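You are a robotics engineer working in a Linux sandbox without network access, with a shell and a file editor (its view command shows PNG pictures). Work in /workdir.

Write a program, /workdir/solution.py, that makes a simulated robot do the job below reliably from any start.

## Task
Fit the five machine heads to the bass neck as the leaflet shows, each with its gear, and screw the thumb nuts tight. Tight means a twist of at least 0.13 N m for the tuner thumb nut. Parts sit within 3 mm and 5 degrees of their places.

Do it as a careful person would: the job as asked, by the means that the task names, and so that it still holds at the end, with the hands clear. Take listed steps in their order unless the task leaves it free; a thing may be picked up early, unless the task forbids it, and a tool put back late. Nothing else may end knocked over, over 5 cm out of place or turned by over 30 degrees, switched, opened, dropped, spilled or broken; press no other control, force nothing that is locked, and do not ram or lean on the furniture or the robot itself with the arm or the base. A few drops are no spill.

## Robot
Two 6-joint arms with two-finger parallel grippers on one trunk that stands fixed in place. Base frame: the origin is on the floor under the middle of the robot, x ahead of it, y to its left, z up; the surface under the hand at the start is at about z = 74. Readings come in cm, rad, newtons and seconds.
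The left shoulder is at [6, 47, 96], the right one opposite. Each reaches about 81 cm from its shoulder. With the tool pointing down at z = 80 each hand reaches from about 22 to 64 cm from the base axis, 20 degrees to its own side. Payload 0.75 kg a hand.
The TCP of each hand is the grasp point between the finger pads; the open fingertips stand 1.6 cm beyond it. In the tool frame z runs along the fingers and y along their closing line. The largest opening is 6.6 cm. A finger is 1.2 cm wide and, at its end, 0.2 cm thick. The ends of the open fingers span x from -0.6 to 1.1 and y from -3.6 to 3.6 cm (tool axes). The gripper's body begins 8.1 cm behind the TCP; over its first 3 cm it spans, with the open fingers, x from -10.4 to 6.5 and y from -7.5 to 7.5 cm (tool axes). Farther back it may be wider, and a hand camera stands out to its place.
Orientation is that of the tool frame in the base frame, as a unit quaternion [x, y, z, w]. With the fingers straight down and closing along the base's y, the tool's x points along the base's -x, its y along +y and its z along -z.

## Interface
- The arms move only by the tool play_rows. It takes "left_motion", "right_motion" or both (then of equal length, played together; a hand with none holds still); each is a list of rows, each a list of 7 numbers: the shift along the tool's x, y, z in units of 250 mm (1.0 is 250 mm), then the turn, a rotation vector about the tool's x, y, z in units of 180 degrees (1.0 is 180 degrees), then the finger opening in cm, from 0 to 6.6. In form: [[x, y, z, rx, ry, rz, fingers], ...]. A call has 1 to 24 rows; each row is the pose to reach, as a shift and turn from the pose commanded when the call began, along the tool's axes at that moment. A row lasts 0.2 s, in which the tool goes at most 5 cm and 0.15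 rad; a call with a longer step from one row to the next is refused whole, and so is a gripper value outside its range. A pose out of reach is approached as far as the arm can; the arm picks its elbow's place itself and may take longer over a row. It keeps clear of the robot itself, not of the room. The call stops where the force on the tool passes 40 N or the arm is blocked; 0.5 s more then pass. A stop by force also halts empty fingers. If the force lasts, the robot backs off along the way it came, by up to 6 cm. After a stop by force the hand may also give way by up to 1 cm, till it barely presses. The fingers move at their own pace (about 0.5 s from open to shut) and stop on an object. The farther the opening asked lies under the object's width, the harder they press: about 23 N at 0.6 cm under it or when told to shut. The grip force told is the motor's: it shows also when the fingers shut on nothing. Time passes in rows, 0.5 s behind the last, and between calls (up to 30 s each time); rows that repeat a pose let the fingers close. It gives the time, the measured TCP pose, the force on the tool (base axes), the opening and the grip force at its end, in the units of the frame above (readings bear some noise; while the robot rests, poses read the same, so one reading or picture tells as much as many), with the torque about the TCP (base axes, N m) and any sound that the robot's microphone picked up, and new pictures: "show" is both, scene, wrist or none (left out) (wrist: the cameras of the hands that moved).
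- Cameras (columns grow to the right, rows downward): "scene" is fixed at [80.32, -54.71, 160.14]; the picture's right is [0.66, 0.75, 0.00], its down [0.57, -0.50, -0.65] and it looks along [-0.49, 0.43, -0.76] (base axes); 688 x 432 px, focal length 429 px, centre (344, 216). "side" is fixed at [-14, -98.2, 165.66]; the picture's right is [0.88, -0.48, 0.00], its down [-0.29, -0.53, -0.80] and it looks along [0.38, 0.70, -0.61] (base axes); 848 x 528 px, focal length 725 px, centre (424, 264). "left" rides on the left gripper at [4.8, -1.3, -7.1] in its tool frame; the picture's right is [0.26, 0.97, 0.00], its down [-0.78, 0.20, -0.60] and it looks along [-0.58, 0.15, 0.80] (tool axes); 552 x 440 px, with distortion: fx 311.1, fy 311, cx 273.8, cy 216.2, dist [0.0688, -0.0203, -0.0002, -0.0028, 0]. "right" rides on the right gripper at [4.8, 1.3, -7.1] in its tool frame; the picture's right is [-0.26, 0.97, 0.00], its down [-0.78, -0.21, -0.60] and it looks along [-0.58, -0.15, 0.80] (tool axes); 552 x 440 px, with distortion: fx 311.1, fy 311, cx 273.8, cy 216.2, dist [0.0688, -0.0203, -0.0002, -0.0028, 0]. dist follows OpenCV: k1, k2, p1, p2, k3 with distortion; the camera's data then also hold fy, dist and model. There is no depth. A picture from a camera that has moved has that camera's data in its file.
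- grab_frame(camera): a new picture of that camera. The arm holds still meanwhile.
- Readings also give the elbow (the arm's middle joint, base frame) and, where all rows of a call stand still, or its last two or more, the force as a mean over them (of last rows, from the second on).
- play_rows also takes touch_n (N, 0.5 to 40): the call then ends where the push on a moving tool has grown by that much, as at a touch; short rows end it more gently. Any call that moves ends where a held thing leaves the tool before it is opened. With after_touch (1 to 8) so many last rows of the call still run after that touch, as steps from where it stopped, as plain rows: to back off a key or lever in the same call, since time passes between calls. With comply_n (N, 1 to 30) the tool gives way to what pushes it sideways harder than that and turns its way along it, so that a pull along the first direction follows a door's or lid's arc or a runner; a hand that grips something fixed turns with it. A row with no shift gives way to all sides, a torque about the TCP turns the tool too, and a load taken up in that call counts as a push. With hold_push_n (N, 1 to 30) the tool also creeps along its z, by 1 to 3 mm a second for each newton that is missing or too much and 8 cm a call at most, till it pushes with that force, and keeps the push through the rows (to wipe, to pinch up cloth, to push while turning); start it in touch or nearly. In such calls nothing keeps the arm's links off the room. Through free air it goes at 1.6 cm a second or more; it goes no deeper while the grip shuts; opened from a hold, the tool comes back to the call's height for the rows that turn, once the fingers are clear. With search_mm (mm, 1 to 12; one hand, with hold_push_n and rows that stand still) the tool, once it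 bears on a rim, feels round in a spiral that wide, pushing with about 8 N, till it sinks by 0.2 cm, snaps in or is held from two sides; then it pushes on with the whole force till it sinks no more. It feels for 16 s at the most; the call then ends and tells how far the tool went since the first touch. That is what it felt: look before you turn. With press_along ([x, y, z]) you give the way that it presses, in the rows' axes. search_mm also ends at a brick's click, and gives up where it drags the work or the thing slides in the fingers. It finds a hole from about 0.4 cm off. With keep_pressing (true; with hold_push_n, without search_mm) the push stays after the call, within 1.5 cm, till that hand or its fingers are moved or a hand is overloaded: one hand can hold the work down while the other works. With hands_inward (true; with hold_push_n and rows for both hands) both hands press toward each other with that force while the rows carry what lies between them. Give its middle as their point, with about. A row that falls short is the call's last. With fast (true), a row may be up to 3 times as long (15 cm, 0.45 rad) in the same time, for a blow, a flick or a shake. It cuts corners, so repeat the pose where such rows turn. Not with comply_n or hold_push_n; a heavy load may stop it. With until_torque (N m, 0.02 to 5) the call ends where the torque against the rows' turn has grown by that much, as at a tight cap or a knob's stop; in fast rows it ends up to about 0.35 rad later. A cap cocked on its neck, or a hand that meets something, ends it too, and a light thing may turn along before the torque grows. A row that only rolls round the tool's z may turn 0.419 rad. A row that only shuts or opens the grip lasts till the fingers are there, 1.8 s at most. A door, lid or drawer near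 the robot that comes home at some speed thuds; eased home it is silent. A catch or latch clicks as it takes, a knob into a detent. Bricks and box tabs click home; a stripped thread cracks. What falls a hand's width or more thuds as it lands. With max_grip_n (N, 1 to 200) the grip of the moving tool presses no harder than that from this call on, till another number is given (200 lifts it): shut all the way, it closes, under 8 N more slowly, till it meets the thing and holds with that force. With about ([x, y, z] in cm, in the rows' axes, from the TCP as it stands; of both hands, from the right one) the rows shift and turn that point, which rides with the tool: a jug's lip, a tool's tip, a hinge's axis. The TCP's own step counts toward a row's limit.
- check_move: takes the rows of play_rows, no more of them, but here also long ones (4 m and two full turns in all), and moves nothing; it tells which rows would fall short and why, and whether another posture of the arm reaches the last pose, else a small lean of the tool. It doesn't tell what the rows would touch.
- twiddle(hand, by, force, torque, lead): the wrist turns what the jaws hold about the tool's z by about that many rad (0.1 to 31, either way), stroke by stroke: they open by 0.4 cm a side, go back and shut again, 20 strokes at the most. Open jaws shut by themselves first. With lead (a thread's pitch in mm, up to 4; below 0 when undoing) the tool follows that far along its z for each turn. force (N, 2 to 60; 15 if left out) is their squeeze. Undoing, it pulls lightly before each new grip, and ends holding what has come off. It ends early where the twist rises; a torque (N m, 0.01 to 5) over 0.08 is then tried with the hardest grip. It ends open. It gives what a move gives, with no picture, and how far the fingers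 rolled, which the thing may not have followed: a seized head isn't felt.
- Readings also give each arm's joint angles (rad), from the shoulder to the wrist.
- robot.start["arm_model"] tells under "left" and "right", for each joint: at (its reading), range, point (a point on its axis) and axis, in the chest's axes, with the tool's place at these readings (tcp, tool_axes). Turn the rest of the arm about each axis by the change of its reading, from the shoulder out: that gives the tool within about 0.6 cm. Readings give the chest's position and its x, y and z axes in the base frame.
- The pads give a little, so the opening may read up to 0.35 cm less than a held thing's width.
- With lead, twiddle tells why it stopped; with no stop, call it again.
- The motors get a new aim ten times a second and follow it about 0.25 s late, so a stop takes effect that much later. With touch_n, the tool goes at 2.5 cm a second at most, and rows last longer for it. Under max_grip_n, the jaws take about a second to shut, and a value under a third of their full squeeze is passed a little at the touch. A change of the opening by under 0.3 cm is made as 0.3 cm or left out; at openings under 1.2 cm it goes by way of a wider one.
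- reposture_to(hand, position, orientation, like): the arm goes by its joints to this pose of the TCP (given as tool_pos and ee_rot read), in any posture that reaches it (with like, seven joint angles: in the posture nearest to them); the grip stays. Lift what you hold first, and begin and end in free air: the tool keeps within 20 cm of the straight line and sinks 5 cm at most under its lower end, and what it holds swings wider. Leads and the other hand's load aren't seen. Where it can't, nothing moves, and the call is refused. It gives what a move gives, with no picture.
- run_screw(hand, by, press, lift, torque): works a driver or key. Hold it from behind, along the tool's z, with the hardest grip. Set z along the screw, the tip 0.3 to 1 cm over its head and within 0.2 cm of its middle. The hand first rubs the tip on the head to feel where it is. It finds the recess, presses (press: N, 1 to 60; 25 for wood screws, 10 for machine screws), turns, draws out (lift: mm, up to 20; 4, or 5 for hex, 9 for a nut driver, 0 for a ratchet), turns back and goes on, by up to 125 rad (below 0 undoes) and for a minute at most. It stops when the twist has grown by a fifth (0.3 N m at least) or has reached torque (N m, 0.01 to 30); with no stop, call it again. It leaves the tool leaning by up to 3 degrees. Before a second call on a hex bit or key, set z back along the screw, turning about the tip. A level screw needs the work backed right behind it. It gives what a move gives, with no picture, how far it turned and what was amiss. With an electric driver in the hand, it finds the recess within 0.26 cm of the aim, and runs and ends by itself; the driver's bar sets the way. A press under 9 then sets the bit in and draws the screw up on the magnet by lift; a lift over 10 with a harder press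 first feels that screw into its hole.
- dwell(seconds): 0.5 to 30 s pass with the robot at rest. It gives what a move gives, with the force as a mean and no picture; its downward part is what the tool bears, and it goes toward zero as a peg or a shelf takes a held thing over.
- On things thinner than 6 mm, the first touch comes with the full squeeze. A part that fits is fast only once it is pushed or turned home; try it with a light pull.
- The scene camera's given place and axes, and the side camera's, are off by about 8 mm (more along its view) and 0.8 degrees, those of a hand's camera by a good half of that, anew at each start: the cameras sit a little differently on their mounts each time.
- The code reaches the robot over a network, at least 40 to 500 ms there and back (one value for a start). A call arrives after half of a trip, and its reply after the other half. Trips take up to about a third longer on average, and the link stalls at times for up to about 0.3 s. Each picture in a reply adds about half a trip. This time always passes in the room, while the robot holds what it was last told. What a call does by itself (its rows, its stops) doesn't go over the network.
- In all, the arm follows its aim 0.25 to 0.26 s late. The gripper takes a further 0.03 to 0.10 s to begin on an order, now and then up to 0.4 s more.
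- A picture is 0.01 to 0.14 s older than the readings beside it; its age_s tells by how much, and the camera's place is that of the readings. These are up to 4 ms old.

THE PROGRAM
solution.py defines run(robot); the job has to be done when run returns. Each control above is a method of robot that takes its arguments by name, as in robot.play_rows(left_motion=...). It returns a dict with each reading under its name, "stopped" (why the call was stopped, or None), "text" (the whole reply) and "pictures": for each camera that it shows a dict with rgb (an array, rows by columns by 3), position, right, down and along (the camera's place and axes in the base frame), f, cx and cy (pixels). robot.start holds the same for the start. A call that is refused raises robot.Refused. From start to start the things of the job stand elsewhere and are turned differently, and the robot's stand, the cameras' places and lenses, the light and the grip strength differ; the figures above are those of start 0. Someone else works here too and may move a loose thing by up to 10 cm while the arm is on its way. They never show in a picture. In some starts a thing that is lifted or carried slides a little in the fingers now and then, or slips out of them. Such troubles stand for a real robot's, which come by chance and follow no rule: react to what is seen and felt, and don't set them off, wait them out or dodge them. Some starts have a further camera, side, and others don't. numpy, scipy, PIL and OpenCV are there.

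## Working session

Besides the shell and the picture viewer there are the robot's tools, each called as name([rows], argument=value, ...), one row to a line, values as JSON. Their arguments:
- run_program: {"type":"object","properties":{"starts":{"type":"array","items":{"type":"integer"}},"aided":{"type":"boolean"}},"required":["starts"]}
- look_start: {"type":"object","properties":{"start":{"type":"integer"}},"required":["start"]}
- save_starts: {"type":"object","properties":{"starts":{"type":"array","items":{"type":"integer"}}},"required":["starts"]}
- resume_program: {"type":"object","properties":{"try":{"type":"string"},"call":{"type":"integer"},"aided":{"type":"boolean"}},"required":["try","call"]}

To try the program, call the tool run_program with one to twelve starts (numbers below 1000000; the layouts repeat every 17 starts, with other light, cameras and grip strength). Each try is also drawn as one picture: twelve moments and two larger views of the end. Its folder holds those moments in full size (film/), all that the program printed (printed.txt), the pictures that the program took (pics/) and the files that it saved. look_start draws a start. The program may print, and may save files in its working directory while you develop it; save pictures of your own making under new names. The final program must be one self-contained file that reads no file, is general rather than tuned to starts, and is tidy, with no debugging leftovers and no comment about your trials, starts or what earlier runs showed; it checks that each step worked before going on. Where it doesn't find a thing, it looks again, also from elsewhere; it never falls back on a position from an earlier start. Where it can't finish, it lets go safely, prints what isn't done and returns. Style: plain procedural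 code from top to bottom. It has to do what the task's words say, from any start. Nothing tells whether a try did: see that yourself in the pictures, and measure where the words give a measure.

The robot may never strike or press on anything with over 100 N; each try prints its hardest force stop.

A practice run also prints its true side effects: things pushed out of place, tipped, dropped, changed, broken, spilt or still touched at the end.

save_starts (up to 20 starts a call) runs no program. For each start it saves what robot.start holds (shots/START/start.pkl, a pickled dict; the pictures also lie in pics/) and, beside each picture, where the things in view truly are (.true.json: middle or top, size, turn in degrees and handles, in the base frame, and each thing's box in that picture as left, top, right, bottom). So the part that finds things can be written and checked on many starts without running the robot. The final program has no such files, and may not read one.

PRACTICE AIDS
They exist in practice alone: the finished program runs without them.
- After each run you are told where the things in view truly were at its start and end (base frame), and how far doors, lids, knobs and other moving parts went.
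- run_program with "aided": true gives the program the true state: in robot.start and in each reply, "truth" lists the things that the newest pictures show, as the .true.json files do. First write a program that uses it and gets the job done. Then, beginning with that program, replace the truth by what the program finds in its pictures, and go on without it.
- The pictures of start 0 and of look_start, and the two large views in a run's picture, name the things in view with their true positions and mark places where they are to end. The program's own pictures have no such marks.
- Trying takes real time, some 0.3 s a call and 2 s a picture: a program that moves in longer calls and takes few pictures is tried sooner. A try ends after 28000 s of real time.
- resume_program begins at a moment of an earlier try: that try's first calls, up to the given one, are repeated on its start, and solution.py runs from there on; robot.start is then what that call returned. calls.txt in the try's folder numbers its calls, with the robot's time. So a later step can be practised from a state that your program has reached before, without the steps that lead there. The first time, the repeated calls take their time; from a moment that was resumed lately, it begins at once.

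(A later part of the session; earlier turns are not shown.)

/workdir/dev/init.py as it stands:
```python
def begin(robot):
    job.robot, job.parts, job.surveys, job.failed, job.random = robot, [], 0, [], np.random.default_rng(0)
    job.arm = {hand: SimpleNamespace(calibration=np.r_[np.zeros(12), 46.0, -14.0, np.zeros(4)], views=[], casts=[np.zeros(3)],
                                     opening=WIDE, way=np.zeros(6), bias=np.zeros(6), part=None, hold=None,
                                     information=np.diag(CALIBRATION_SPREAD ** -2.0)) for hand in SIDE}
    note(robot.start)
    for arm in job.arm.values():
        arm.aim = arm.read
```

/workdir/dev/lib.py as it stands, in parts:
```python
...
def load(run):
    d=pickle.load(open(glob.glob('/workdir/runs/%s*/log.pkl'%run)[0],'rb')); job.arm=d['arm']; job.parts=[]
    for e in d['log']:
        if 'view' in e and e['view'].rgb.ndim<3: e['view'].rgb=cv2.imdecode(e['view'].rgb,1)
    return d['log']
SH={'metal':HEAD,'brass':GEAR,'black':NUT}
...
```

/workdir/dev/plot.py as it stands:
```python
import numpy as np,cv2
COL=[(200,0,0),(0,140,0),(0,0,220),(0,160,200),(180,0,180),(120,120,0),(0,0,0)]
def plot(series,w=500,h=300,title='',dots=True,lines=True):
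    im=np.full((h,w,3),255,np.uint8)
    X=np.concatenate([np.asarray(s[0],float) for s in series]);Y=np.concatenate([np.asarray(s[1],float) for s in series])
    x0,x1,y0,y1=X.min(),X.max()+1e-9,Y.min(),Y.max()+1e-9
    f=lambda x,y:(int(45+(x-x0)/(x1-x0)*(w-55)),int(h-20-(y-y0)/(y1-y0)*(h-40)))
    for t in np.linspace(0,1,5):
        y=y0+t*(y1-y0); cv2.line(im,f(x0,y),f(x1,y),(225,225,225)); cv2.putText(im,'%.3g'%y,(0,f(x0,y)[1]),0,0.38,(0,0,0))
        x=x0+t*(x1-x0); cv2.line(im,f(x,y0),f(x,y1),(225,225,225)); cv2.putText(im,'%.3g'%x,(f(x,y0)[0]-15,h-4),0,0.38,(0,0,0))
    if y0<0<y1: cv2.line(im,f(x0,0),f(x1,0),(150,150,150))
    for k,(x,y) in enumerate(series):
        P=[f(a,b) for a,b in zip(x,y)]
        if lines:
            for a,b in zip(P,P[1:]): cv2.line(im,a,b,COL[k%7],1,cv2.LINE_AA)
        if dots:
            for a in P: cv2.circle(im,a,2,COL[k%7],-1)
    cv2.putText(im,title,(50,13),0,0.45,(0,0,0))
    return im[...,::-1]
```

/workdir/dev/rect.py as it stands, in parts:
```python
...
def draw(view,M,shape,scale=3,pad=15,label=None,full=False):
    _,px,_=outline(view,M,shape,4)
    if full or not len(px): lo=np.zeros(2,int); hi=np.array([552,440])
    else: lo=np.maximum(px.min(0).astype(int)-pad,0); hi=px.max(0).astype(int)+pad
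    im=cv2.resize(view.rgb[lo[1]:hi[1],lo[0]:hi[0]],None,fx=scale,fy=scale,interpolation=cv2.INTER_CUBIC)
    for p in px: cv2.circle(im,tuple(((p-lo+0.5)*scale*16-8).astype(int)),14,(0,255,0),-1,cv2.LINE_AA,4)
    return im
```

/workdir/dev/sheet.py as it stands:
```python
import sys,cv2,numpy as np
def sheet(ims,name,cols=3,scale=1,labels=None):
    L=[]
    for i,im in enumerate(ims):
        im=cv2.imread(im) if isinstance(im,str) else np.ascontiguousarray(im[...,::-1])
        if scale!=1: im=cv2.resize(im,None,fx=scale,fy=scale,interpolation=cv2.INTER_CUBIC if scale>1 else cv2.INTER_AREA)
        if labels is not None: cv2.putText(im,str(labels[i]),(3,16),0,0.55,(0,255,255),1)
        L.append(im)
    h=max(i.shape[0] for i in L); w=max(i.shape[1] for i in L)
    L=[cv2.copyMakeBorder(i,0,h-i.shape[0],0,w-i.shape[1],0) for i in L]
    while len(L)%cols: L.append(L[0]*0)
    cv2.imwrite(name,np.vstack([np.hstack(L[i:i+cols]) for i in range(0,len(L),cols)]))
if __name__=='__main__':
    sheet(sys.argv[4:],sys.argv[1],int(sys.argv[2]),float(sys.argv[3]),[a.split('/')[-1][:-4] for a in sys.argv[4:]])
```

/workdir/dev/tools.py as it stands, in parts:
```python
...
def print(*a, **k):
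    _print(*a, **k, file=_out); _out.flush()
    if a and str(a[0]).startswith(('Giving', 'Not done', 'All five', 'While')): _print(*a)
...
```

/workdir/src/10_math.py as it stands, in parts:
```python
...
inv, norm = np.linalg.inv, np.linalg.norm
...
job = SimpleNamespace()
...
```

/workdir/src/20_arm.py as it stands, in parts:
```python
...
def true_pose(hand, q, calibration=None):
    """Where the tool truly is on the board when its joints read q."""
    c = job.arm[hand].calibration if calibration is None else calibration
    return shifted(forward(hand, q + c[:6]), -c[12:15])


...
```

View /workdir/v/a.png

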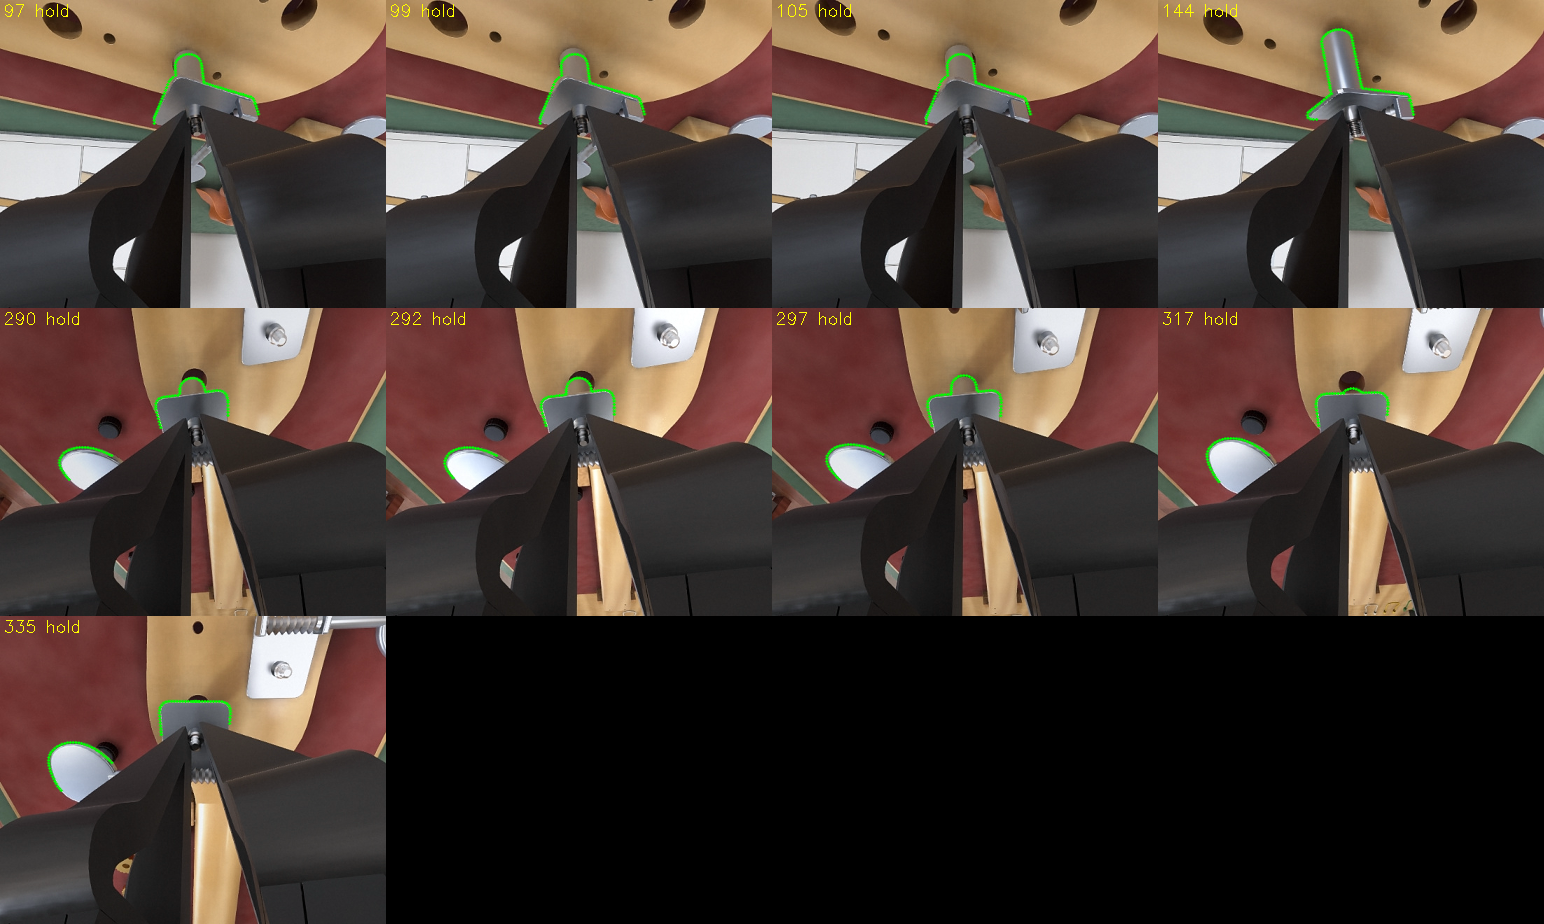

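```bash
cd /workdir; python3 - <<'E'
exec(open('/workdir/dev/lib.py').read())
for run,lo in (('042_start1',188),('042_start7',118),('042_start3',341),('042_start8',0)):
    L=load(run+'/..'+'/'+run) if 0 else load(run+'/../'+run) if 0 else None
    d=pickle.load(open('/workdir/runs/%s/log.pkl'%run,'rb')); job.arm=d['arm']; job.parts=[]
    print(run)
    for e in d['log']:
        if e['tag']=='follow' and (e['n']>=lo>0 or e['stopped']):
            h=e['hand']
            print(e['n'],h,'q0',e['q0'].round(2),'goal',e['path'][-1].round(2),'q',e['q'].round(2),'at',true_pose(h,e['q'])[:3,3].round(1),'F',e['force'], 'STOP' if e['stopped'] else '', len(e['aims']))
E
python3 - <<'E'
import pickle
s=pickle.load(open('/workdir/shots/0/start.pkl','rb'))
for j in s['arm_model']['left']['joints'] if 'joints' in s['arm_model']['left'] else s['arm_model']['left']: print(j)
E
```

```text
042_start1
189 left q0 [ 0.7   0.61  1.61 -0.04  1.55 -0.01] goal [ 0.86  0.95  0.77  0.18  1.13 -0.67] q [ 0.86  0.95  0.76  0.17  1.14 -0.66] at [ 1.9  9.9 85.3] F [ 0.9 -0.9  2.8]  13
191 left q0 [ 0.86  0.95  0.77  0.17  1.14 -0.66] goal [ 0.86  0.94  0.73  0.16  1.19 -0.65] q [ 0.86  0.95  0.72  0.16  1.2  -0.65] at [ 1.8 10.  86.3] F [ 0.4 -0.9 -5.7]  2
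192 left q0 [ 0.86  0.95  0.72  0.16  1.2  -0.65] goal [ 0.73  0.86  1.35 -0.08  1.88 -0.  ] q [ 0.72  0.84  1.37 -0.07  1.87 -0.01] at [-10.6  37.9  82. ] F [-6.2  6.4  3.1]  20
193 left q0 [ 0.72  0.84  1.37 -0.07  1.87 -0.01] goal [ 0.73  0.92  1.34 -0.08  1.83 -0.  ] q [ 0.73  0.92  1.34 -0.07  1.83 -0.01] at [-10.6  37.6  78.9] F [-7.7  8.   6.5]  9
195 left q0 [ 0.73  0.92  1.34 -0.07  1.83 -0.01] goal [ 0.73  0.96  1.19 -0.07  1.94 -0.01] q [ 0.73  0.96  1.23 -0.08  1.97 -0.01] at [-9.9 37.  80.5] F [ 3.8 -3.2 -0.2] STOP 6
197 left q0 [ 0.73  0.96  1.23 -0.08  1.97 -0.01] goal [ 0.73  1.02  1.06 -0.08  2.09 -0.01] q [ 0.73  1.    1.17 -0.08  2.06 -0.02] at [-9.8 36.8 81.2] F [ 7.1 -6.4 -3. ] STOP 5
199 left q0 [ 0.73  1.    1.17 -0.08  2.06 -0.02] goal [ 0.73  1.07  0.98 -0.08  2.19 -0.02] q [ 0.73  1.04  1.11 -0.08  2.15 -0.02] at [-9.6 36.7 81.9] F [ 7.  -5.5 -2.8] STOP 5
201 left q0 [ 0.73  1.04  1.11 -0.08  2.15 -0.02] goal [ 0.73  1.12  0.89 -0.09  2.29 -0.03] q [ 0.73  1.06  1.07 -0.08  2.21 -0.02] at [-9.5 36.6 82.5] F [ 4.3 -4.5 -0.4] STOP 6
042_start7
118 left q0 [ 0.6   0.96  0.91 -0.41  1.05 -2.3 ] goal [ 0.6   0.98  0.89 -0.41  1.04 -2.31] q [ 0.6   0.98  0.88 -0.42  1.05 -2.3 ] at [ 8.3 30.3 81. ] F [-15.9   9.9   1.6]  3
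119 left q0 [ 0.6   0.98  0.88 -0.42  1.05 -2.3 ] goal [ 0.59  0.99  0.88 -0.41  1.04 -2.31] q [ 0.59  0.99  0.87 -0.41  1.04 -2.31] at [ 8.6 30.5 80.6] F [-12.5   7.9   1.5]  2
121 left q0 [ 0.59  1.    0.87 -0.41  1.04 -2.31] goal [ 0.59  0.94  0.84 -0.39  1.12 -2.35] q [ 0.59  0.95  0.84 -0.39  1.12 -2.35] at [ 8.6 30.5 84.2] F [ 1.6 -2.4 -7. ]  9
123 left q0 [ 0.59  0.95  0.84 -0.39  1.12 -2.35] goal [ 0.76  1.08  0.55 -0.31  1.16 -2.31] q [ 0.75  1.08  0.55 -0.32  1.17 -2.32] at [ 5.2 18.7 85.1] F [-16.5  14.9  -0.4]  8
125 left q0 [ 0.75  1.08  0.55 -0.32  1.17 -2.32] goal [ 0.76  1.16  0.4  -0.3   1.26 -2.35] q [ 0.76  1.12  0.37 -0.3   1.28 -2.36] at [ 5.5 18.2 87.8] F [-11.2  11.2  -1.2] STOP 2
126 left q0 [ 0.76  1.12  0.37 -0.3   1.28 -2.36] goal [ 0.76  1.13  0.37 -0.3   1.29 -2.36] q [ 0.75  1.13  0.41 -0.3   1.25 -2.36] at [ 5.4 18.2 86.3] F [ 17.  -15.5  -2.4]  1
127 left q0 [ 0.75  1.13  0.41 -0.3   1.25 -2.36] goal [ 0.75  1.13  0.4  -0.3   1.26 -2.36] q [ 0.76  1.12  0.39 -0.3   1.26 -2.36] at [ 5.6 18.  87.7] F [-12.7  11.6   0. ]  1
128 left q0 [ 0.76  1.12  0.39 -0.3   1.26 -2.36] goal [ 0.76  1.12  0.38 -0.3   1.27 -2.36] q [ 0.76  1.12  0.35 -0.3   1.28 -2.36] at [ 5.7 17.8 88.5] F [ 1.7 -2.8  2. ]  1
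129 left q0 [ 0.76  1.12  0.35 -0.3   1.28 -2.36] goal [ 0.76  1.13  0.35 -0.3   1.28 -2.36] q [ 0.76  1.11  0.33 -0.3   1.29 -2.37] at [ 5.8 17.7 90.1] F [-4.2  4.   4.6]  1
131 left q0 [ 0.76  1.11  0.33 -0.3   1.29 -2.37] goal [ 0.23 -0.46  2.22  0.    1.38 -0.07] q [ 0.21 -0.48  2.25  0.03  1.35 -0.1 ] at [-26.3  55.1  99.3] F [ 5.3 -1.5  2.2]  24
042_start3
341 right q0 [0.63 0.81 1.04 0.09 1.25 2.  ] goal [0.63 0.81 1.02 0.09 1.27 2.  ] q [0.63 0.81 1.04 0.09 1.27 2.  ] at [ 1.6  9.3 84.4] F [-11.2  -8.5  -0.4]  2
342 right q0 [0.63 0.81 1.04 0.09 1.27 2.  ] goal [0.63 0.78 1.01 0.09 1.32 2.01] q [0.63 0.79 1.02 0.08 1.33 2.01] at [ 1.3  9.1 86.1] F [ 1.3  0.7 -6.1]  3
344 right q0 [0.63 0.79 1.02 0.08 1.33 2.01] goal [ 1.16  1.07  1.02 -0.85  1.82 -0.82] q [ 1.16  1.08  1.   -0.85  1.83 -0.84] at [-10.9  10.5  81.6] F [ -4.6 -11.9   4.2]  34
345 right q0 [ 1.16  1.08  1.   -0.85  1.83 -0.84] goal [ 1.16  1.14  0.98 -0.84  1.79 -0.79] q [ 1.16  1.11  0.98 -0.85  1.82 -0.84] at [-10.8  10.5  80.6] F [1.7 4.5 0. ] STOP 8
346 right q0 [ 1.16  1.11  0.98 -0.85  1.82 -0.84] goal [ 1.16  1.01  1.01 -0.86  1.87 -0.89] q [ 1.16  1.01  1.01 -0.86  1.86 -0.89] at [-10.9  10.6  84.9] F [ 5.7 14.5 -7.9]  5
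347 right q0 [ 1.16  1.01  1.01 -0.86  1.86 -0.89] goal [ 1.16  1.07  1.02 -0.85  1.82 -0.82] q [ 1.16  1.07  1.02 -0.85  1.82 -0.82] at [-11.   10.4  81.6] F [-0.7 -1.7  2.4]  2
348 right q0 [ 1.16  1.07  1.02 -0.85  1.82 -0.82] goal [ 1.16  1.14  0.98 -0.84  1.79 -0.79] q [ 1.16  1.1   0.99 -0.84  1.83 -0.84] at [-11.   10.4  80.6] F [2.9 9.5 0.2] STOP 8
349 right q0 [ 1.16  1.1   0.99 -0.84  1.83 -0.84] goal [ 1.16  1.    1.02 -0.86  1.87 -0.89] q [ 1.16  1.    1.04 -0.85  1.86 -0.88] at [-11.1  10.4  84.8] F [ 7.  13.7 -6.6]  5
350 right q0 [ 1.16  1.    1.04 -0.85  1.86 -0.88] goal [ 1.16  1.07  1.02 -0.85  1.82 -0.82] q [ 1.16  1.07  1.02 -0.85  1.82 -0.83] at [-11.   10.3  81.3] F [ -4.5 -11.1   4.5]  1
351 right q0 [ 1.16  1.07  1.02 -0.85  1.82 -0.83] goal [ 1.16  1.14  0.98 -0.84  1.79 -0.79] q [ 1.16  1.1   0.99 -0.84  1.83 -0.84] at [-11.   10.4  80.6] F [4.3 9.3 0. ] STOP 8
352 right q0 [ 1.16  1.1   0.99 -0.84  1.83 -0.84] goal [ 1.16  1.    1.02 -0.86  1.88 -0.9 ] q [ 1.16  1.    1.03 -0.86  1.86 -0.88] at [-11.   10.3  84.9] F [ 4.9 12.6 -7.2]  5
353 right q0 [ 1.16  1.    1.03 -0.86  1.86 -0.88] goal [ 1.16  1.07  1.02 -0.85  1.82 -0.82] q [ 1.16  1.07  1.02 -0.84  1.81 -0.82] at [-11.   10.4  81.2] F [-1.5 -2.8  2.4]  2
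354 right q0 [ 1.16  1.07  1.02 -0.84  1.81 -0.82] goal [ 1.16  1.14  0.98 -0.84  1.79 -0.79] q [ 1.16  1.11  0.99 -0.84  1.83 -0.85] at [-11.1  10.4  80.6] F [3.8 9.9 0. ] STOP 7
356 right q0 [ 1.16  1.11  0.99 -0.84  1.83 -0.85] goal [ 0.23 -0.46  2.22  0.    1.38 -0.07] q [ 0.2  -0.46  2.24  0.02  1.37 -0.1 ] at [-21.2 -19.7  99.5] F [0.6 1.3 2.3]  33
042_start8
567 right q0 [ 0.54  1.    0.91 -0.1   1.07 -2.62] goal [ 0.54  0.94  0.94 -0.1   1.1  -2.62] q [ 0.54  0.95  0.93 -0.1   1.11 -2.62] at [ 9.9 -0.3 80. ] F [-11.7  -6.8   0.8] STOP 5
751 left q0 [ 0.81  0.88  1.13 -0.28  0.4   0.42] goal [ 0.74  0.88  1.14  0.31  0.4  -0.4 ] q [ 0.75  0.88  1.13  0.23  0.4  -0.31] at [ 6.3 17.3 82.9] F [ 0.7  1.7 -0.8] STOP 3
1271 right q0 [ 0.8   0.9   0.96 -0.    1.25 -2.05] goal [ 0.8   0.94  0.99 -0.    1.22 -2.05] q [ 0.8   0.9   0.97 -0.    1.23 -2.05] at [-2.7 11.5 81.4] F [3.5 3.9 3.6] STOP 7
1286 right q0 [0.8  0.92 0.93 0.   1.27 0.91] goal [ 0.79  0.96  0.95 -0.    1.23  0.91] q [0.8  0.92 0.93 0.   1.25 0.91] at [-2.3 11.5 81.4] F [-2.7 -2.6  4. ] STOP 7
1300 right q0 [ 0.8   0.89  0.98 -0.    1.24 -2.05] goal [ 0.8   0.94  0.99 -0.    1.22 -2.05] q [ 0.8   0.89  0.98 -0.    1.23 -2.05] at [-2.7 11.2 81.3] F [5.5 4.9 3.8] STOP 7
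at
range
point
axis
slides
tcp
tool_axes
```

```bash
cd /workdir; for s in 0 1 2 3 5 6 7 8 9 10 14 15; do echo "=== $s"; awk '/checkpoint metal/{exit} {print}' runs/042_start$s/out.txt | grep -E "^(PLAN|IN|Trying|And then)|   hold|shut" | awk '/^PLAN/{printf "\n%s %s %s %s %s %s tilt..%s |",$2,$6,$7,$8,$9,$10,$(NF-2)} /shut/{for(i=1;i<=NF;i++) if($i=="w") printf " w%s",$(i+1)} /hold/{s=$0; sub(/.*\] \[/,"",s); gsub(/\]/,"",s); n=split(s,a," "); printf " %.0f",sqrt(a[1]^2+a[2]^2+a[3]^2)} /^IN/{printf " IN%s",$5} /^Trying/{printf " !%s",substr($0,14,50)}'; echo; done
```

```text
=== 0

76 0 right stud 20.0 [-5.6 tilt..0.79 | w0.66 2 3 3 IN0
115 1 right stud 28.0 [-5.9 tilt..0.9 | w0.65 2 ! the right hand was stopped: stopped in row 4 (rig
141 1 right stud 28.0 [-7.3 tilt..0.88 | w0.65 2 2 2 IN0
179 2 left stud 28.0 [ tilt..0.85 | w0.66 2 3 3 5 IN1
226 3 left stud -20.0 [-7.7 tilt..0.7 | w0.65 1 1 1 IN0 ! no machine head lies where one was seen ! no machine head lies where one was seen ! no machine head lies where one was seen ! no machine head lies where one was seen ! no machine head lies where one was seen ! no machine head lies where one was seen
=== 1

78 0 right post 0.0 [-11.6 tilt..1.82 | w1.22 30 33
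105 0 right stud 28.0 [-9.3 tilt..0.88 | w0.62 2 2 2 IN0
145 1 left stud 35.0 [ tilt..1.05 | w0.62 3 3 3 IN0
178 2 left stud -20.0 [-12.2 tilt..0.78 | w0.34 0 18 ! the machine head sits too crooked in the fingers
=== 2
 w1.60 3 1
102 0 right stud 28.0 [-13. tilt..0.86 | w0.61 1 2 2 IN0
139 1 left plate -35.0 [-7.3 tilt..2.08 | w3.00 1 1
163 1 right stud 20.0 [-12.1 tilt..0.78 | w0.61 1 2 2 2 3 IN2
214 2 left stud -50.0 [ tilt..1.75 | w0.61 1 1 1 1 IN1
262 3 left stud 28.0 [-13.2 tilt..0.94 | ! the left hand was stopped: out of reach
269 3 left stud 28.0 [ tilt..0.84 | w0.65 2 2 2 IN0
309 4 left stud -28.0 [-13.3 tilt..0.93 | w0.61 1 2 2 IN0
=== 3

81 0 right stud -20.0 [-10.6 tilt..0.84 | w0.62 3 52 53 53 54 56 57 54 54 29 ! the machine head sits too crooked in the fingers
157 0 left stud 20.0 [12. tilt..2.19 | w0.62 2 2
183 0 right stud 20.0 [-11.7 tilt..0.79 | w0.64 1 6 6 IN0
218 1 left stud 10.0 [11.9 tilt..2.12 | w0.62 5 5
241 1 right stud 10.0 [-8.8 tilt..0.76 | w0.64 1 1 1 IN0
276 2 right stud -10.0 [-10.1 tilt..0.75 | w0.62 1 1 2 2 5 6 12 15 17 17 ! the machine head doesn't go in
=== 5

77 0 right stud 46.0 [-14.1 tilt..1.22 | w0.62 3 3 3 IN0
117 1 left stud and worm tilt..0.05 | w2.58 2 2 2 IN0
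152 2 left stud 20.0 [ tilt..0.78 | w0.62 1 1 1 IN0
189 3 left stud and worm tilt..0.23 | w2.58 3 4 3 3 IN1
231 4 left stud -10.0 [-7.6 tilt..0.75 | w0.62 1 2 2 3 4 3 IN3
=== 6

79 0 right stud 41.0 [-16.5 tilt..1.06 | w0.61 1 4 4 4 7 ! the machine head sits too crooked in the fingers
118 0 left plate 28.0 [ tilt..2.15 | w3.02 1 1
141 0 right stud 28.0 [-7.9 tilt..0.9 | w0.32 1 4 4 IN0
181 1 left stud 20.0 [-7.8 tilt..2.23 | w0.65 2 2
203 1 right stud 20.0 [-8.1 tilt..0.79 | w0.65 1 2 2 IN0 ! no machine head lies where one was seen
246 2 left stud 41.0 [-11.4 tilt..1.04 | w0.61 3 5 4 5 7 8 9 10 ! the machine head sits too crooked in the fingers
307 2 left stud -54.0 [12.4 tilt..1.36 | w0.65 1 0 ! the machine head has turned in the fingers
331 2 right stud 20.0 [-7.4 tilt..0.83 | w0.65 1 1 1 1 1 1 1 IN4
397 3 left stud 35.0 [-6.1 tilt..0.91 | w0.65 1 6 9 12 15 17 IN3
460 4 left stud 10.0 [-10.5 tilt..0.76 | w0.32 ! the left hand was stopped: stopped in row 6 (left
486 4 left stud -20.0 [-11.1 tilt..0.78 | w0.65 0 3 3 20 ! the machine head sits too crooked in the fingers
523 4 left stud -20.0 [-11. tilt..0.78 | w0.65 1 3 3 5 7 8 7 IN4
=== 7
 w1.66 2 0
112 0 left stud and worm tilt..0.34 | w2.57 2 4 ! the left hand was stopped: stopped in row 3 (left
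=== 8

77 0 left stud and worm tilt..0.74 | w2.58 1 1 1 IN0
113 1 left plate 10.0 [-8.9 tilt..1.98 | w3.01 1 1
139 1 right stud 20.0 [-8.4 tilt..0.79 | w0.64 1 2 2 2 3 3 IN3
199 2 left stud -35.0 [11.9 tilt..1.05 | w0.34 3 2 2 2 3 3 3 4 3 IN6
283 3 left stud 20.0 [ tilt..0.79 | w0.62 1 1 1 7 ! the machine head sits too crooked in the fingers
317 3 left stud 20.0 [-10.5 tilt..0.82 | w0.62 2 2 3 IN0
354 4 left stud -20.0 [-9.2 tilt..0.8 | w0.63 3 6 5 IN0
=== 9
 w1.57 0 1
105 0 left stud 10.0 [11.9 tilt..2.47 | w0.64 3 3
129 0 right stud 41.0 [-7.5 tilt..1.11 | w0.62 2 2 2 2 1 5 3 7 8 IN6
213 1 left post 0.0 [-5.6 tilt..1.8 | w1.29 61 ! the machine head has turned in the fingers
238 1 left stud -10.0 [11.9 tilt..2.23 | w0.62 5 7
264 1 right stud 28.0 [-8.3 tilt..0.87 | w0.62 1 1 2 3 IN1
311 2 left stud 28.0 [-10.4 tilt..0.85 | w0.64 1 1 1 3 IN1
354 3 left stud 41.0 [12.5 tilt..1.11 | w0.62 3 3 3 IN0
389 4 left stud -10.0 [-6.6 tilt..0.75 | w0.62 0 2 2 IN0
=== 10

80 0 left stud and worm tilt..0.03 | w2.57 3 2 2 2 2 2 2 2 IN5
152 1 right stud 41.0 [-14.1 tilt..1.04 | w0.62 1 0 1 IN0
187 2 left stud -20.0 [-11.2 tilt..0.78 | w0.62 0 2 2 IN0
222 3 left stud -10.0 [-3.6 tilt..0.75 | w0.62 0 1 1 IN0
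261 4 left stud -10.0 [ tilt..0.75 | w0.62 1 1 1 IN0
=== 14

78 0 right stud 41.0 [-9.5 tilt..1.09 | w0.65 2 2 3 3 3 3 4 IN4
145 1 left stud and worm tilt..0.5 | w2.57 1 1 1 IN0
180 2 left stud -28.0 [16.3 tilt..0.83 | w0.62 3 3 3 3 4 3 6 6 8 9 ! the machine head doesn't go in
255 2 left stud -28.0 [-7.3 tilt..0.87 | w0.62 1 2 2 3 4 4 IN3 ! no machine head lies where one was seen
315 3 left stud 20.0 [-14.8 tilt..0.77 | w0.62 2 4 6 IN0
354 4 left stud and worm tilt..0.6 | w2.59 1 1 1 1 IN1
=== 15

79 0 left post 0.0 [ tilt..2.3 | w1.30 17 ! the machine head has turned in the fingers
101 0 right stud -28.0 [-9.9 tilt..1.59 | w0.66 1 29 29 78 68 62 ! the machine head has turned in the fingers
154 0 right stud 28.0 [-7.2 tilt..0.87 | w0.64 1 4 4 5 5 IN2
210 1 left plate 20.0 [ tilt..2.05 | w3.04 0 1
233 1 right stud 20.0 [-10.9 tilt..0.78 | w0.64 3 3 3 3 IN1
279 2 right stud 10.0 [-7.1 tilt..0.78 | w0.66 2 2 2 IN0
317 3 left stud 28.0 [ tilt..0.84 | w0.66 1 3 3 IN0
350 4 left stud 10.0 [-5.1 tilt..0.77 | w0.35 3 4 4 4 6 6 IN3
```

```bash
cd /workdir; rm -f v/a.png; python3 - <<'E'
import cv2,glob,numpy as np
a=cv2.imread('runs/042_start1/film.png'); print(a.shape)
b=cv2.imread(sorted(glob.glob('runs/042_start1/film/*'))[-1]); print(b.shape)
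cv2.imwrite('v/a.png',a[a.shape[0]//2:])
E
```

```text
(1000, 1280, 3)
(400, 640, 3)
```

View /workdir/v/a.png

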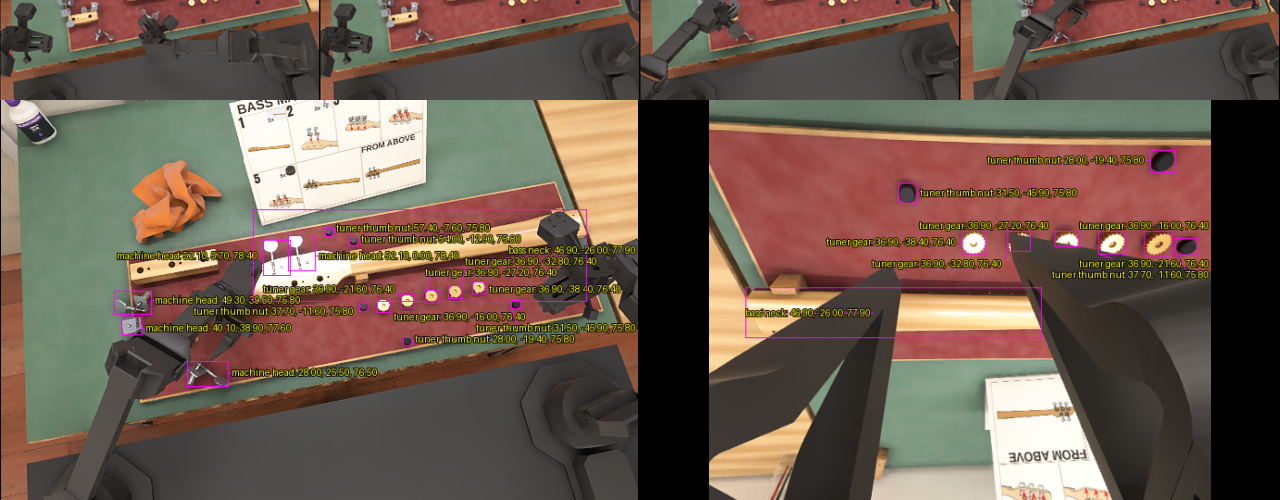

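```bash
cd /workdir; for n in "machine head" gear "thumb nut"; do echo "== $n"; for s in 0 1 2 3 5 6 7 8 9 10 14 15; do grep -h "^IN $n" runs/042_start$s/out.txt | sed -e "s/IN $n after //" | tr -s ' ' | tr '\n' ' '; echo " ($s)"; done; done; grep -h "^Trying" runs/042_start*/out.txt | cut -c1-70 | sort | uniq -c | sort -rn
```

```text
== machine head
0 [ 0.12 -0.01 2.62] 0 [ 0.06 -0.01 2.71] 1 [-0.07 0.01 2.51] 0 [ 0.01 -0.06 2.71]  (0)
0 [0.04 0.06 2.74] 0 [0.08 0.02 2.68]  (1)
0 [ 0.04 -0.08 2.71] 2 [ 0.02 -0.09 2.56] 1 [0.06 0.01 2.76] 0 [-0.01 0.12 2.37] 0 [0.19 0.04 2.77]  (2)
0 [ 0.01 -0.08 2.66] 0 [0.02 0.06 2.47]  (3)
0 [-0.06 -0.29 2.77] 0 [ 0.06 -0.02 2.57] 0 [-0.03 -0.04 2.46] 1 [-0.07 0.03 2.62] 3 [-0.08 0.17 2.76]  (5)
0 [ 0.02 -0.04 2.59] 0 [ 0.01 -0.07 2.64] 4 [-0.21 0.02 2.61] 3 [-0.04 0.04 2.49] 4 [ 0.06 -0. 2.7 ]  (6)
 (7)
0 [-0.02 0.02 2.45] 3 [-0.07 -0.1 2.77] 6 [-0.08 0.04 2.66] 0 [0. 0.09 2.32] 0 [-0.07 0.09 2.63]  (8)
6 [-0.02 -0.21 2.52] 1 [ 0.01 -0.07 2.62] 1 [0. 0.02 2.75] 0 [-0.05 0.15 2.73] 0 [-0.05 0.04 2.61]  (9)
5 [-0.13 0.03 2.76] 0 [ 0.04 -0.13 2.57] 0 [ 0.01 -0.06 2.69] 0 [ 0.03 -0. 2.66] 0 [ 0.04 -0.04 2.74]  (10)
4 [ 0.16 -0.22 2.49] 0 [0.06 0.07 2.74] 3 [-0.1 0.11 2.71] 0 [-0.04 0.01 2.44] 1 [-0.02 -0.06 2.67]  (14)
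2 [0.12 0.09 2.69] 1 [ 0.01 -0. 2.69] 0 [-0.12 0.04 2.52] 0 [-0.06 0.14 2.73] 3 [-0.11 0.03 2.6 ]  (15)
== gear
 (0)
 (1)
0 [-0.14 -0.09 -0.1 ] 0 [ 0. 0.05 -0.14] 0 [-0.02 0.02 0. ] 0 [-0.04 0.01 -0.28] 0 [-0.11 -0.15 -0.02]  (2)
 (3)
0 [ 0. -0.13 0.13] 0 [ 0.05 -0.07 -0.08] 0 [-0.14 -0.2 0.03] 0 [ 0.03 -0.11 0.06] 0 [ 0.11 -0.16 -0.06] 0 [-0.01 0.05 0.12]  (5)
0 [ 0.1 -0.04 0.07] 0 [-0.08 -0.16 -0.07] 0 [ 0.23 -0.06 0.13]  (6)
 (7)
0 [-0.07 -0.11 -0.01] 0 [-0.05 -0.02 0. ] 0 [-0.05 0.02 0. ] 0 [-0.19 0.07 0.11] 0 [-0.08 -0.01 -0.18]  (8)
0 [ 0. -0.12 -0.08] 0 [-0.08 -0.06 -0.11] 0 [0.03 0.07 0.09] 1 [-0.07 -0.12 0.04] 0 [0.05 0.06 0.13]  (9)
0 [ 0.04 0.07 -0.13] 0 [ 0.1 -0.06 0.05] 0 [-0.12 -0.05 -0.09] 0 [-0.13 0.01 0.13]  (10)
0 [0.06 0.06 0.09] 0 [-0.09 -0.13 -0.13] 0 [ 0.13 0.04 -0.07] 0 [0.13 0.06 0.15] 0 [ 0.03 -0.06 -0.14]  (14)
0 [ 0.03 -0.12 0.14] 0 [0.07 0.08 0.03] 0 [-0.02 -0. 0.11] 0 [ 0.01 0.02 -0. ] 0 [0.13 0.12 0.12]  (15)
== thumb nut
 (0)
 (1)
0 [ 0.16 0.07 -0.13] 0 [ 0.05 -0.05 -0.02] 0 [ 0.05 -0.02 -1.25] 0 [ 0.25 0.16 -0.17] 1 [ 0.09 0.13 -0.09]  (2)
 (3)
0 [ 0.01 0.03 -0.05] 1 [ 0.08 -0.05 -0.02] 0 [ 0.08 0.04 -0.11] 1 [ 0.07 0.13 -0.07] 0 [ 0.12 0.1 -0.2 ]  (5)
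 (6)
 (7)
0 [-0.04 0.07 0.09] 1 [ 0.03 0.03 -0.02] 0 [ 0.1 -0.01 -0.11] 1 [ 0.16 0.02 -0.12]  (8)
0 [ 0.05 -0.17 -0.3 ] 0 [0.09 0.08 0.08] 1 [ 0.06 0. -0.05] 0 [ 0.14 0.11 -0.05] 0 [ 0.12 -0.12 -0.23]  (9)
 (10)
0 [-0. -0.18 -0.16] 0 [ 0.11 0.04 -0.03] 0 [ 0.05 0.04 -0.16] 1 [-0.01 0.01 0.17] 0 [-0. 0. -0.02] 0 [ 0.11 0.01 -0.07]  (14)
0 [0.03 0.11 0.01] 0 [ 0.04 0.08 -0. ] 0 [ 0.14 0.04 -0.22] 0 [ 0.01 0.03 -0.15] 0 [-0.01 0.04 -0.12]  (15)
     14 Trying again: no thumb nut lies where one was seen
     11 Trying again: the left hand's camera can't get a view
      8 Trying again: the gear doesn't sit right
      8 Trying again: no machine head lies where one was seen
      7 Trying again: the right hand's camera can't get a view
      7 Trying again: no gear lies where one was seen
      6 Trying again: the machine head sits too crooked in the fingers
      5 Trying again: the gear doesn't go in
      4 Trying again: the thumb nut no longer lies where it was seen
      4 Trying again: the thumb nut isn't between the fingers
      4 Trying again: the machine head has turned in the fingers
      3 Trying again: no hand can get hold of the thumb nut
      3 Trying again: no hand can get hold of the gear
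      2 Trying again: the thumb nut doesn't go in
      2 Trying again: the right hand was stopped: stopped in row 8 (right hand
      2 Trying again: the machine head doesn't go in
      2 Trying again: the gear no longer lies where it was seen
      1 Trying again: the right hand was stopped: stopped in row 7 (right hand
      1 Trying again: the right hand was stopped: stopped in row 6 (right hand
      1 Trying again: the right hand was stopped: stopped in row 4 (right hand
      1 Trying again: the left hand was stopped: stopped in row 6 (left hand):
      1 Trying again: the left hand was stopped: stopped in row 4 (left hand):
      1 Trying again: the left hand was stopped: stopped in row 3 (left hand):
      1 Trying again: the left hand was stopped: out of reach
      1 Trying again: no free way for the right hand
```

```bash
cd /workdir; for s in 6 10; do echo "=== $s"; awk '/checkpoint metal/{f=1} f{print}' runs/042_start$s/out.txt | grep -E "^(PLAN|SEAT|TIGHTEN|IN|CLEAR|Trying|And then|  !|checkpoint|Giving|While)" | cut -c1-150 | head -24; done; echo === 2;  awk '/checkpoint nut1/{f=1} f{print}' runs/042_start2/out.txt | grep -E "^(PLAN|SEAT|TIGHTEN|IN|CLEAR|Trying|And then|  !|checkpoint|Giving|While)" | cut -c1-170 | head -24
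```

```text
=== 6
checkpoint metal call 583 clock 1292.1
Trying again: no gear lies where one was seen
Trying again: the right hand's camera can't get a view
Trying again: the left hand's camera can't get a view
Trying again: the right hand's camera can't get a view
PLAN 598 t1331 gear 0 right rim 28.0 [-6.1 -3.9 75.9] tilt 33.0 [ 6.3 17.5 80.2] 0.21 q 0.59
IN gear after 0 [ 0.1  -0.04  0.07]
SEAT gear 0 [ 0.   -0.03  0.09] [2.1 0.  1.1] q 0.54
Trying again: the left hand's camera can't get a view
Trying again: the right hand's camera can't get a view
Trying again: no gear lies where one was seen
PLAN 636 t1416 gear 1 right rim -20.0 [-6.2 -9.5 75.9] tilt 32.0 [ 6.3 11.6 80.2] 0.11 q 0.61
IN gear after 0 [-0.08 -0.16 -0.07]
SEAT gear 1 [-0.05 -0.05  0.07] [-2.6  0.4 -0. ] q 0.43
Trying again: the gear doesn't sit right
Trying again: no gear lies where one was seen
Trying again: the left hand's camera can't get a view
Trying again: the left hand's camera can't get a view
Trying again: no gear lies where one was seen
Trying again: the right hand's camera can't get a view
Trying again: the left hand's camera can't get a view
Trying again: the left hand's camera can't get a view
Trying again: no gear lies where one was seen
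PLAN 689 t1545 gear 1 right rim -20.0 [ -6.2 -14.7  76.1] tilt 0.0 [ 6.3 11.6 80.2] 0.12 q 0.70
=== 10
checkpoint metal call 293 clock 633.3
PLAN 301 t659 gear 0 left rim -35.0 [-6.3 -3.5 76.1] tilt 0.0 [ 6.2 17.4 80.2] 0.38 q 0.76
IN gear after 0 [ 0.04  0.07 -0.13]
SEAT gear 0 [-0.1   0.1   0.62] [ 2.8 -0.3 -0.6] q 0.69
Trying again: the gear doesn't sit right
Trying again: no gear lies where one was seen
Trying again: no hand can get hold of the gear
Trying again: no hand can get hold of the gear
PLAN 355 t772 gear 0 left rim -46.0 [-6.3 -9.1 76.1] tilt 0.0 [ 6.2 17.4 80.2] 1.11 q 0.83
IN gear after 0 [ 0.1  -0.06  0.05]
SEAT gear 0 [0.07 0.14 0.53] [-0.7 -0.4  0.1] q 0.57
Trying again: the gear doesn't sit right
PLAN 388 t837 gear 0 left rim 10.0 [ 6.3 17.6 80. ] tilt 0.0 [ 6.2 17.4 80.2] 0.03 q 0.56
IN gear after 0 [-0.12 -0.05 -0.09]
SEAT gear 0 [-0.06  0.03  0.63] [-0.7  1.2 -0.3] q 0.50
Trying again: the gear doesn't sit right
PLAN 422 t903 gear 0 right rim 0.0 [ -6.3 -14.7  76.1] tilt 0.0 [-13.5   4.   75.3] 0.66 q 0.83
PLAN 447 t956 gear 0 left rim 10.0 [-13.3   4.2  75.3] tilt 0.0 [ 6.2 17.4 80.2] 0.06 q 0.69
Trying again: the gear doesn't go in
Trying again: no hand can get hold of the gear
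PLAN 564 t1138 gear 0 left rim 20.0 [ 6.3 17.3 79.8] tilt 30.0 [ 6.2 17.4 80.2] 0.12 q 0.67
IN gear after 0 [-0.13  0.01  0.13]
SEAT gear 0 [0.06 0.13 0.65] [-5.4 -1.1  0.4] q 0.68
Trying again: the gear doesn't sit right
=== 2
checkpoint nut1 call 780 clock 1775.4
PLAN 787 t1791 thumb nut 2 right rim 10.0 [11.9 -5.8 75.3] tilt 0.0 [ 2.   9.5 80.6] 0.43 q 0.89
Trying again: the thumb nut doesn't go in
Trying again: no thumb nut lies where one was seen
Trying again: no thumb nut lies where one was seen
PLAN 957 t2070 thumb nut 2 left rim 35.0 [-13.6  14.7  78.6] tilt 86.0 [-13.5  10.   75.3] 1.08 q 0.56
Trying again: no thumb nut lies where one was seen
PLAN 994 t2164 thumb nut 2 right rim -10.0 [-18.6  -9.2  74. ] tilt 0.0 [ 2.   9.5 80.6] 0.03 q 0.85
IN thumb nut after 0 [ 0.05 -0.02 -1.25]
Trying again: the thumb nut isn't between the fingers
PLAN 1034 t2249 thumb nut 2 right side -70.0 [ 2.2  8.7 79.5] tilt 64.0 [-13.5  -7.4  76.2] 3.35 q 0.74
Trying again: the thumb nut no longer lies where it was seen
PLAN 1044 t2276 thumb nut 2 right top -20.0 [ 2.4  9.  79.2] tilt 0.0 [-13.5  16.   75.3] 2.89 q 0.82
Trying again: the thumb nut no longer lies where it was seen
PLAN 1053 t2306 thumb nut 2 right rim -10.0 [ -0.7 -29.3  75.3] tilt 0.0 [ 2.   9.5 80.6] 0.09 q 0.74
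IN thumb nut after 0 [ 0.25  0.16 -0.17]
Trying again: the thumb nut isn't between the fingers
PLAN 1094 t2387 thumb nut 2 right top 27.0 [ 2.5  8.7 79.3] tilt 0.0 [-13.5  10.   75.3] 2.88 q 0.77
PLAN 1121 t2450 thumb nut 2 right rim -10.0 [-13.8   9.7  75.3] tilt 0.0 [ 2.   9.5 80.6] 0.03 q 0.92
IN thumb nut after 1 [ 0.09  0.13 -0.09]
Trying again: the thumb nut isn't between the fingers
PLAN 1168 t2539 thumb nut 2 right rim -20.0 [ 2.2  9.6 79.2] tilt 0.0 [ 2.   9.5 80.6] 1.23 q 0.79
Trying again: the thumb nut no longer lies where it was seen
Trying again: no thumb nut lies where one was seen
```

```bash
cd /workdir; rm -f v/a.png; python3 - <<'E'
exec(open('/workdir/dev/lib.py').read())
ims=[];lab=[]
for run,lo,hi in (('042_start6',585,665),('042_start10',295,385)):
  L=load(run)
  for e in L:
    if 'view' in e and lo<=e['n']<=hi and e['tag'] in ('seat','inspect') and 'H' in e:
        v=e['view']; sh=SH[e.get('shape','metal')]
        im=draw(v,inv(e['C'])@e['H'],sh,1.3,55); ims.append(im); lab.append('%s %d %s'%(run[-2:],e['n'],e['tag']))
print(len(ims))
sheet(ims[:32],'v/a.png',8,labels=lab)
E
sed -n 1,40p dev/rect.py; cat dev/sheet.py
```

```text
35
def rectify(view,C,T,u,v,ur,vr,off=(0,0,0),res=40,grid=1.0,gain=1.0):
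    """picture on the plane through off spanned by u,v of frame T"""
    a=np.arange(ur[0],ur[1],1/res); b=np.arange(vr[0],vr[1],1/res)
    P=np.array(off,float)+a[None,:,None]*np.array(u,float)+b[:,None,None]*np.array(v,float)
    px=project(view,apply(inv(C)@T,P.reshape(-1,3))).reshape(len(b),len(a),2).astype(np.float32)
    im=cv2.remap(view.rgb,px[...,0],px[...,1],cv2.INTER_CUBIC)
    im=(255*(im/255.)**(1/gain)).astype(np.uint8)
    if grid:
        ov=im.copy()
        for x in np.arange(np.ceil(ur[0]/grid)*grid,ur[1],grid):
            X=int(round((x-ur[0])*res)); cv2.line(ov,(X,0),(X,len(b)),(0,255,0) if abs(x)>1e-6 else (255,0,0)); cv2.putText(im,'%g'%x,(X+2,len(b)-4),0,0.4,(255,255,0)); cv2.putText(ov,'%g'%x,(X+2,len(b)-4),0,0.4,(255,255,0))
        for y in np.arange(np.ceil(vr[0]/grid)*grid,vr[1],grid):
            Y=int(round((y-vr[0])*res)); cv2.line(ov,(0,Y),(len(a),Y),(0,255,0) if abs(y)>1e-6 else (255,0,0)); cv2.putText(im,'%g'%y,(2,Y-2),0,0.4,(255,255,0)); cv2.putText(ov,'%g'%y,(2,Y-2),0,0.4,(255,255,0))
        im=cv2.addWeighted(im,0.65,ov,0.35,0)
    return im
def draw(view,M,shape,scale=3,pad=15,label=None,full=False):
    _,px,_=outline(view,M,shape,4)
    if full or not len(px): lo=np.zeros(2,int); hi=np.array([552,440])
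    else: lo=np.maximum(px.min(0).astype(int)-pad,0); hi=px.max(0).astype(int)+pad
    im=cv2.resize(view.rgb[lo[1]:hi[1],lo[0]:hi[0]],None,fx=scale,fy=scale,interpolation=cv2.INTER_CUBIC)
    for p in px: cv2.circle(im,tuple(((p-lo+0.5)*scale*16-8).astype(int)),14,(0,255,0),-1,cv2.LINE_AA,4)
    return im
import sys,cv2,numpy as np
def sheet(ims,name,cols=3,scale=1,labels=None):
    L=[]
    for i,im in enumerate(ims):
        im=cv2.imread(im) if isinstance(im,str) else np.ascontiguousarray(im[...,::-1])
        if scale!=1: im=cv2.resize(im,None,fx=scale,fy=scale,interpolation=cv2.INTER_CUBIC if scale>1 else cv2.INTER_AREA)
        if labels is not None: cv2.putText(im,str(labels[i]),(3,16),0,0.55,(0,255,255),1)
        L.append(im)
    h=max(i.shape[0] for i in L); w=max(i.shape[1] for i in L)
    L=[cv2.copyMakeBorder(i,0,h-i.shape[0],0,w-i.shape[1],0) for i in L]
    while len(L)%cols: L.append(L[0]*0)
    cv2.imwrite(name,np.vstack([np.hstack(L[i:i+cols]) for i in range(0,len(L),cols)]))
if __name__=='__main__':
    sheet(sys.argv[4:],sys.argv[1],int(sys.argv[2]),float(sys.argv[3]),[a.split('/')[-1][:-4] for a in sys.argv[4:]])
```

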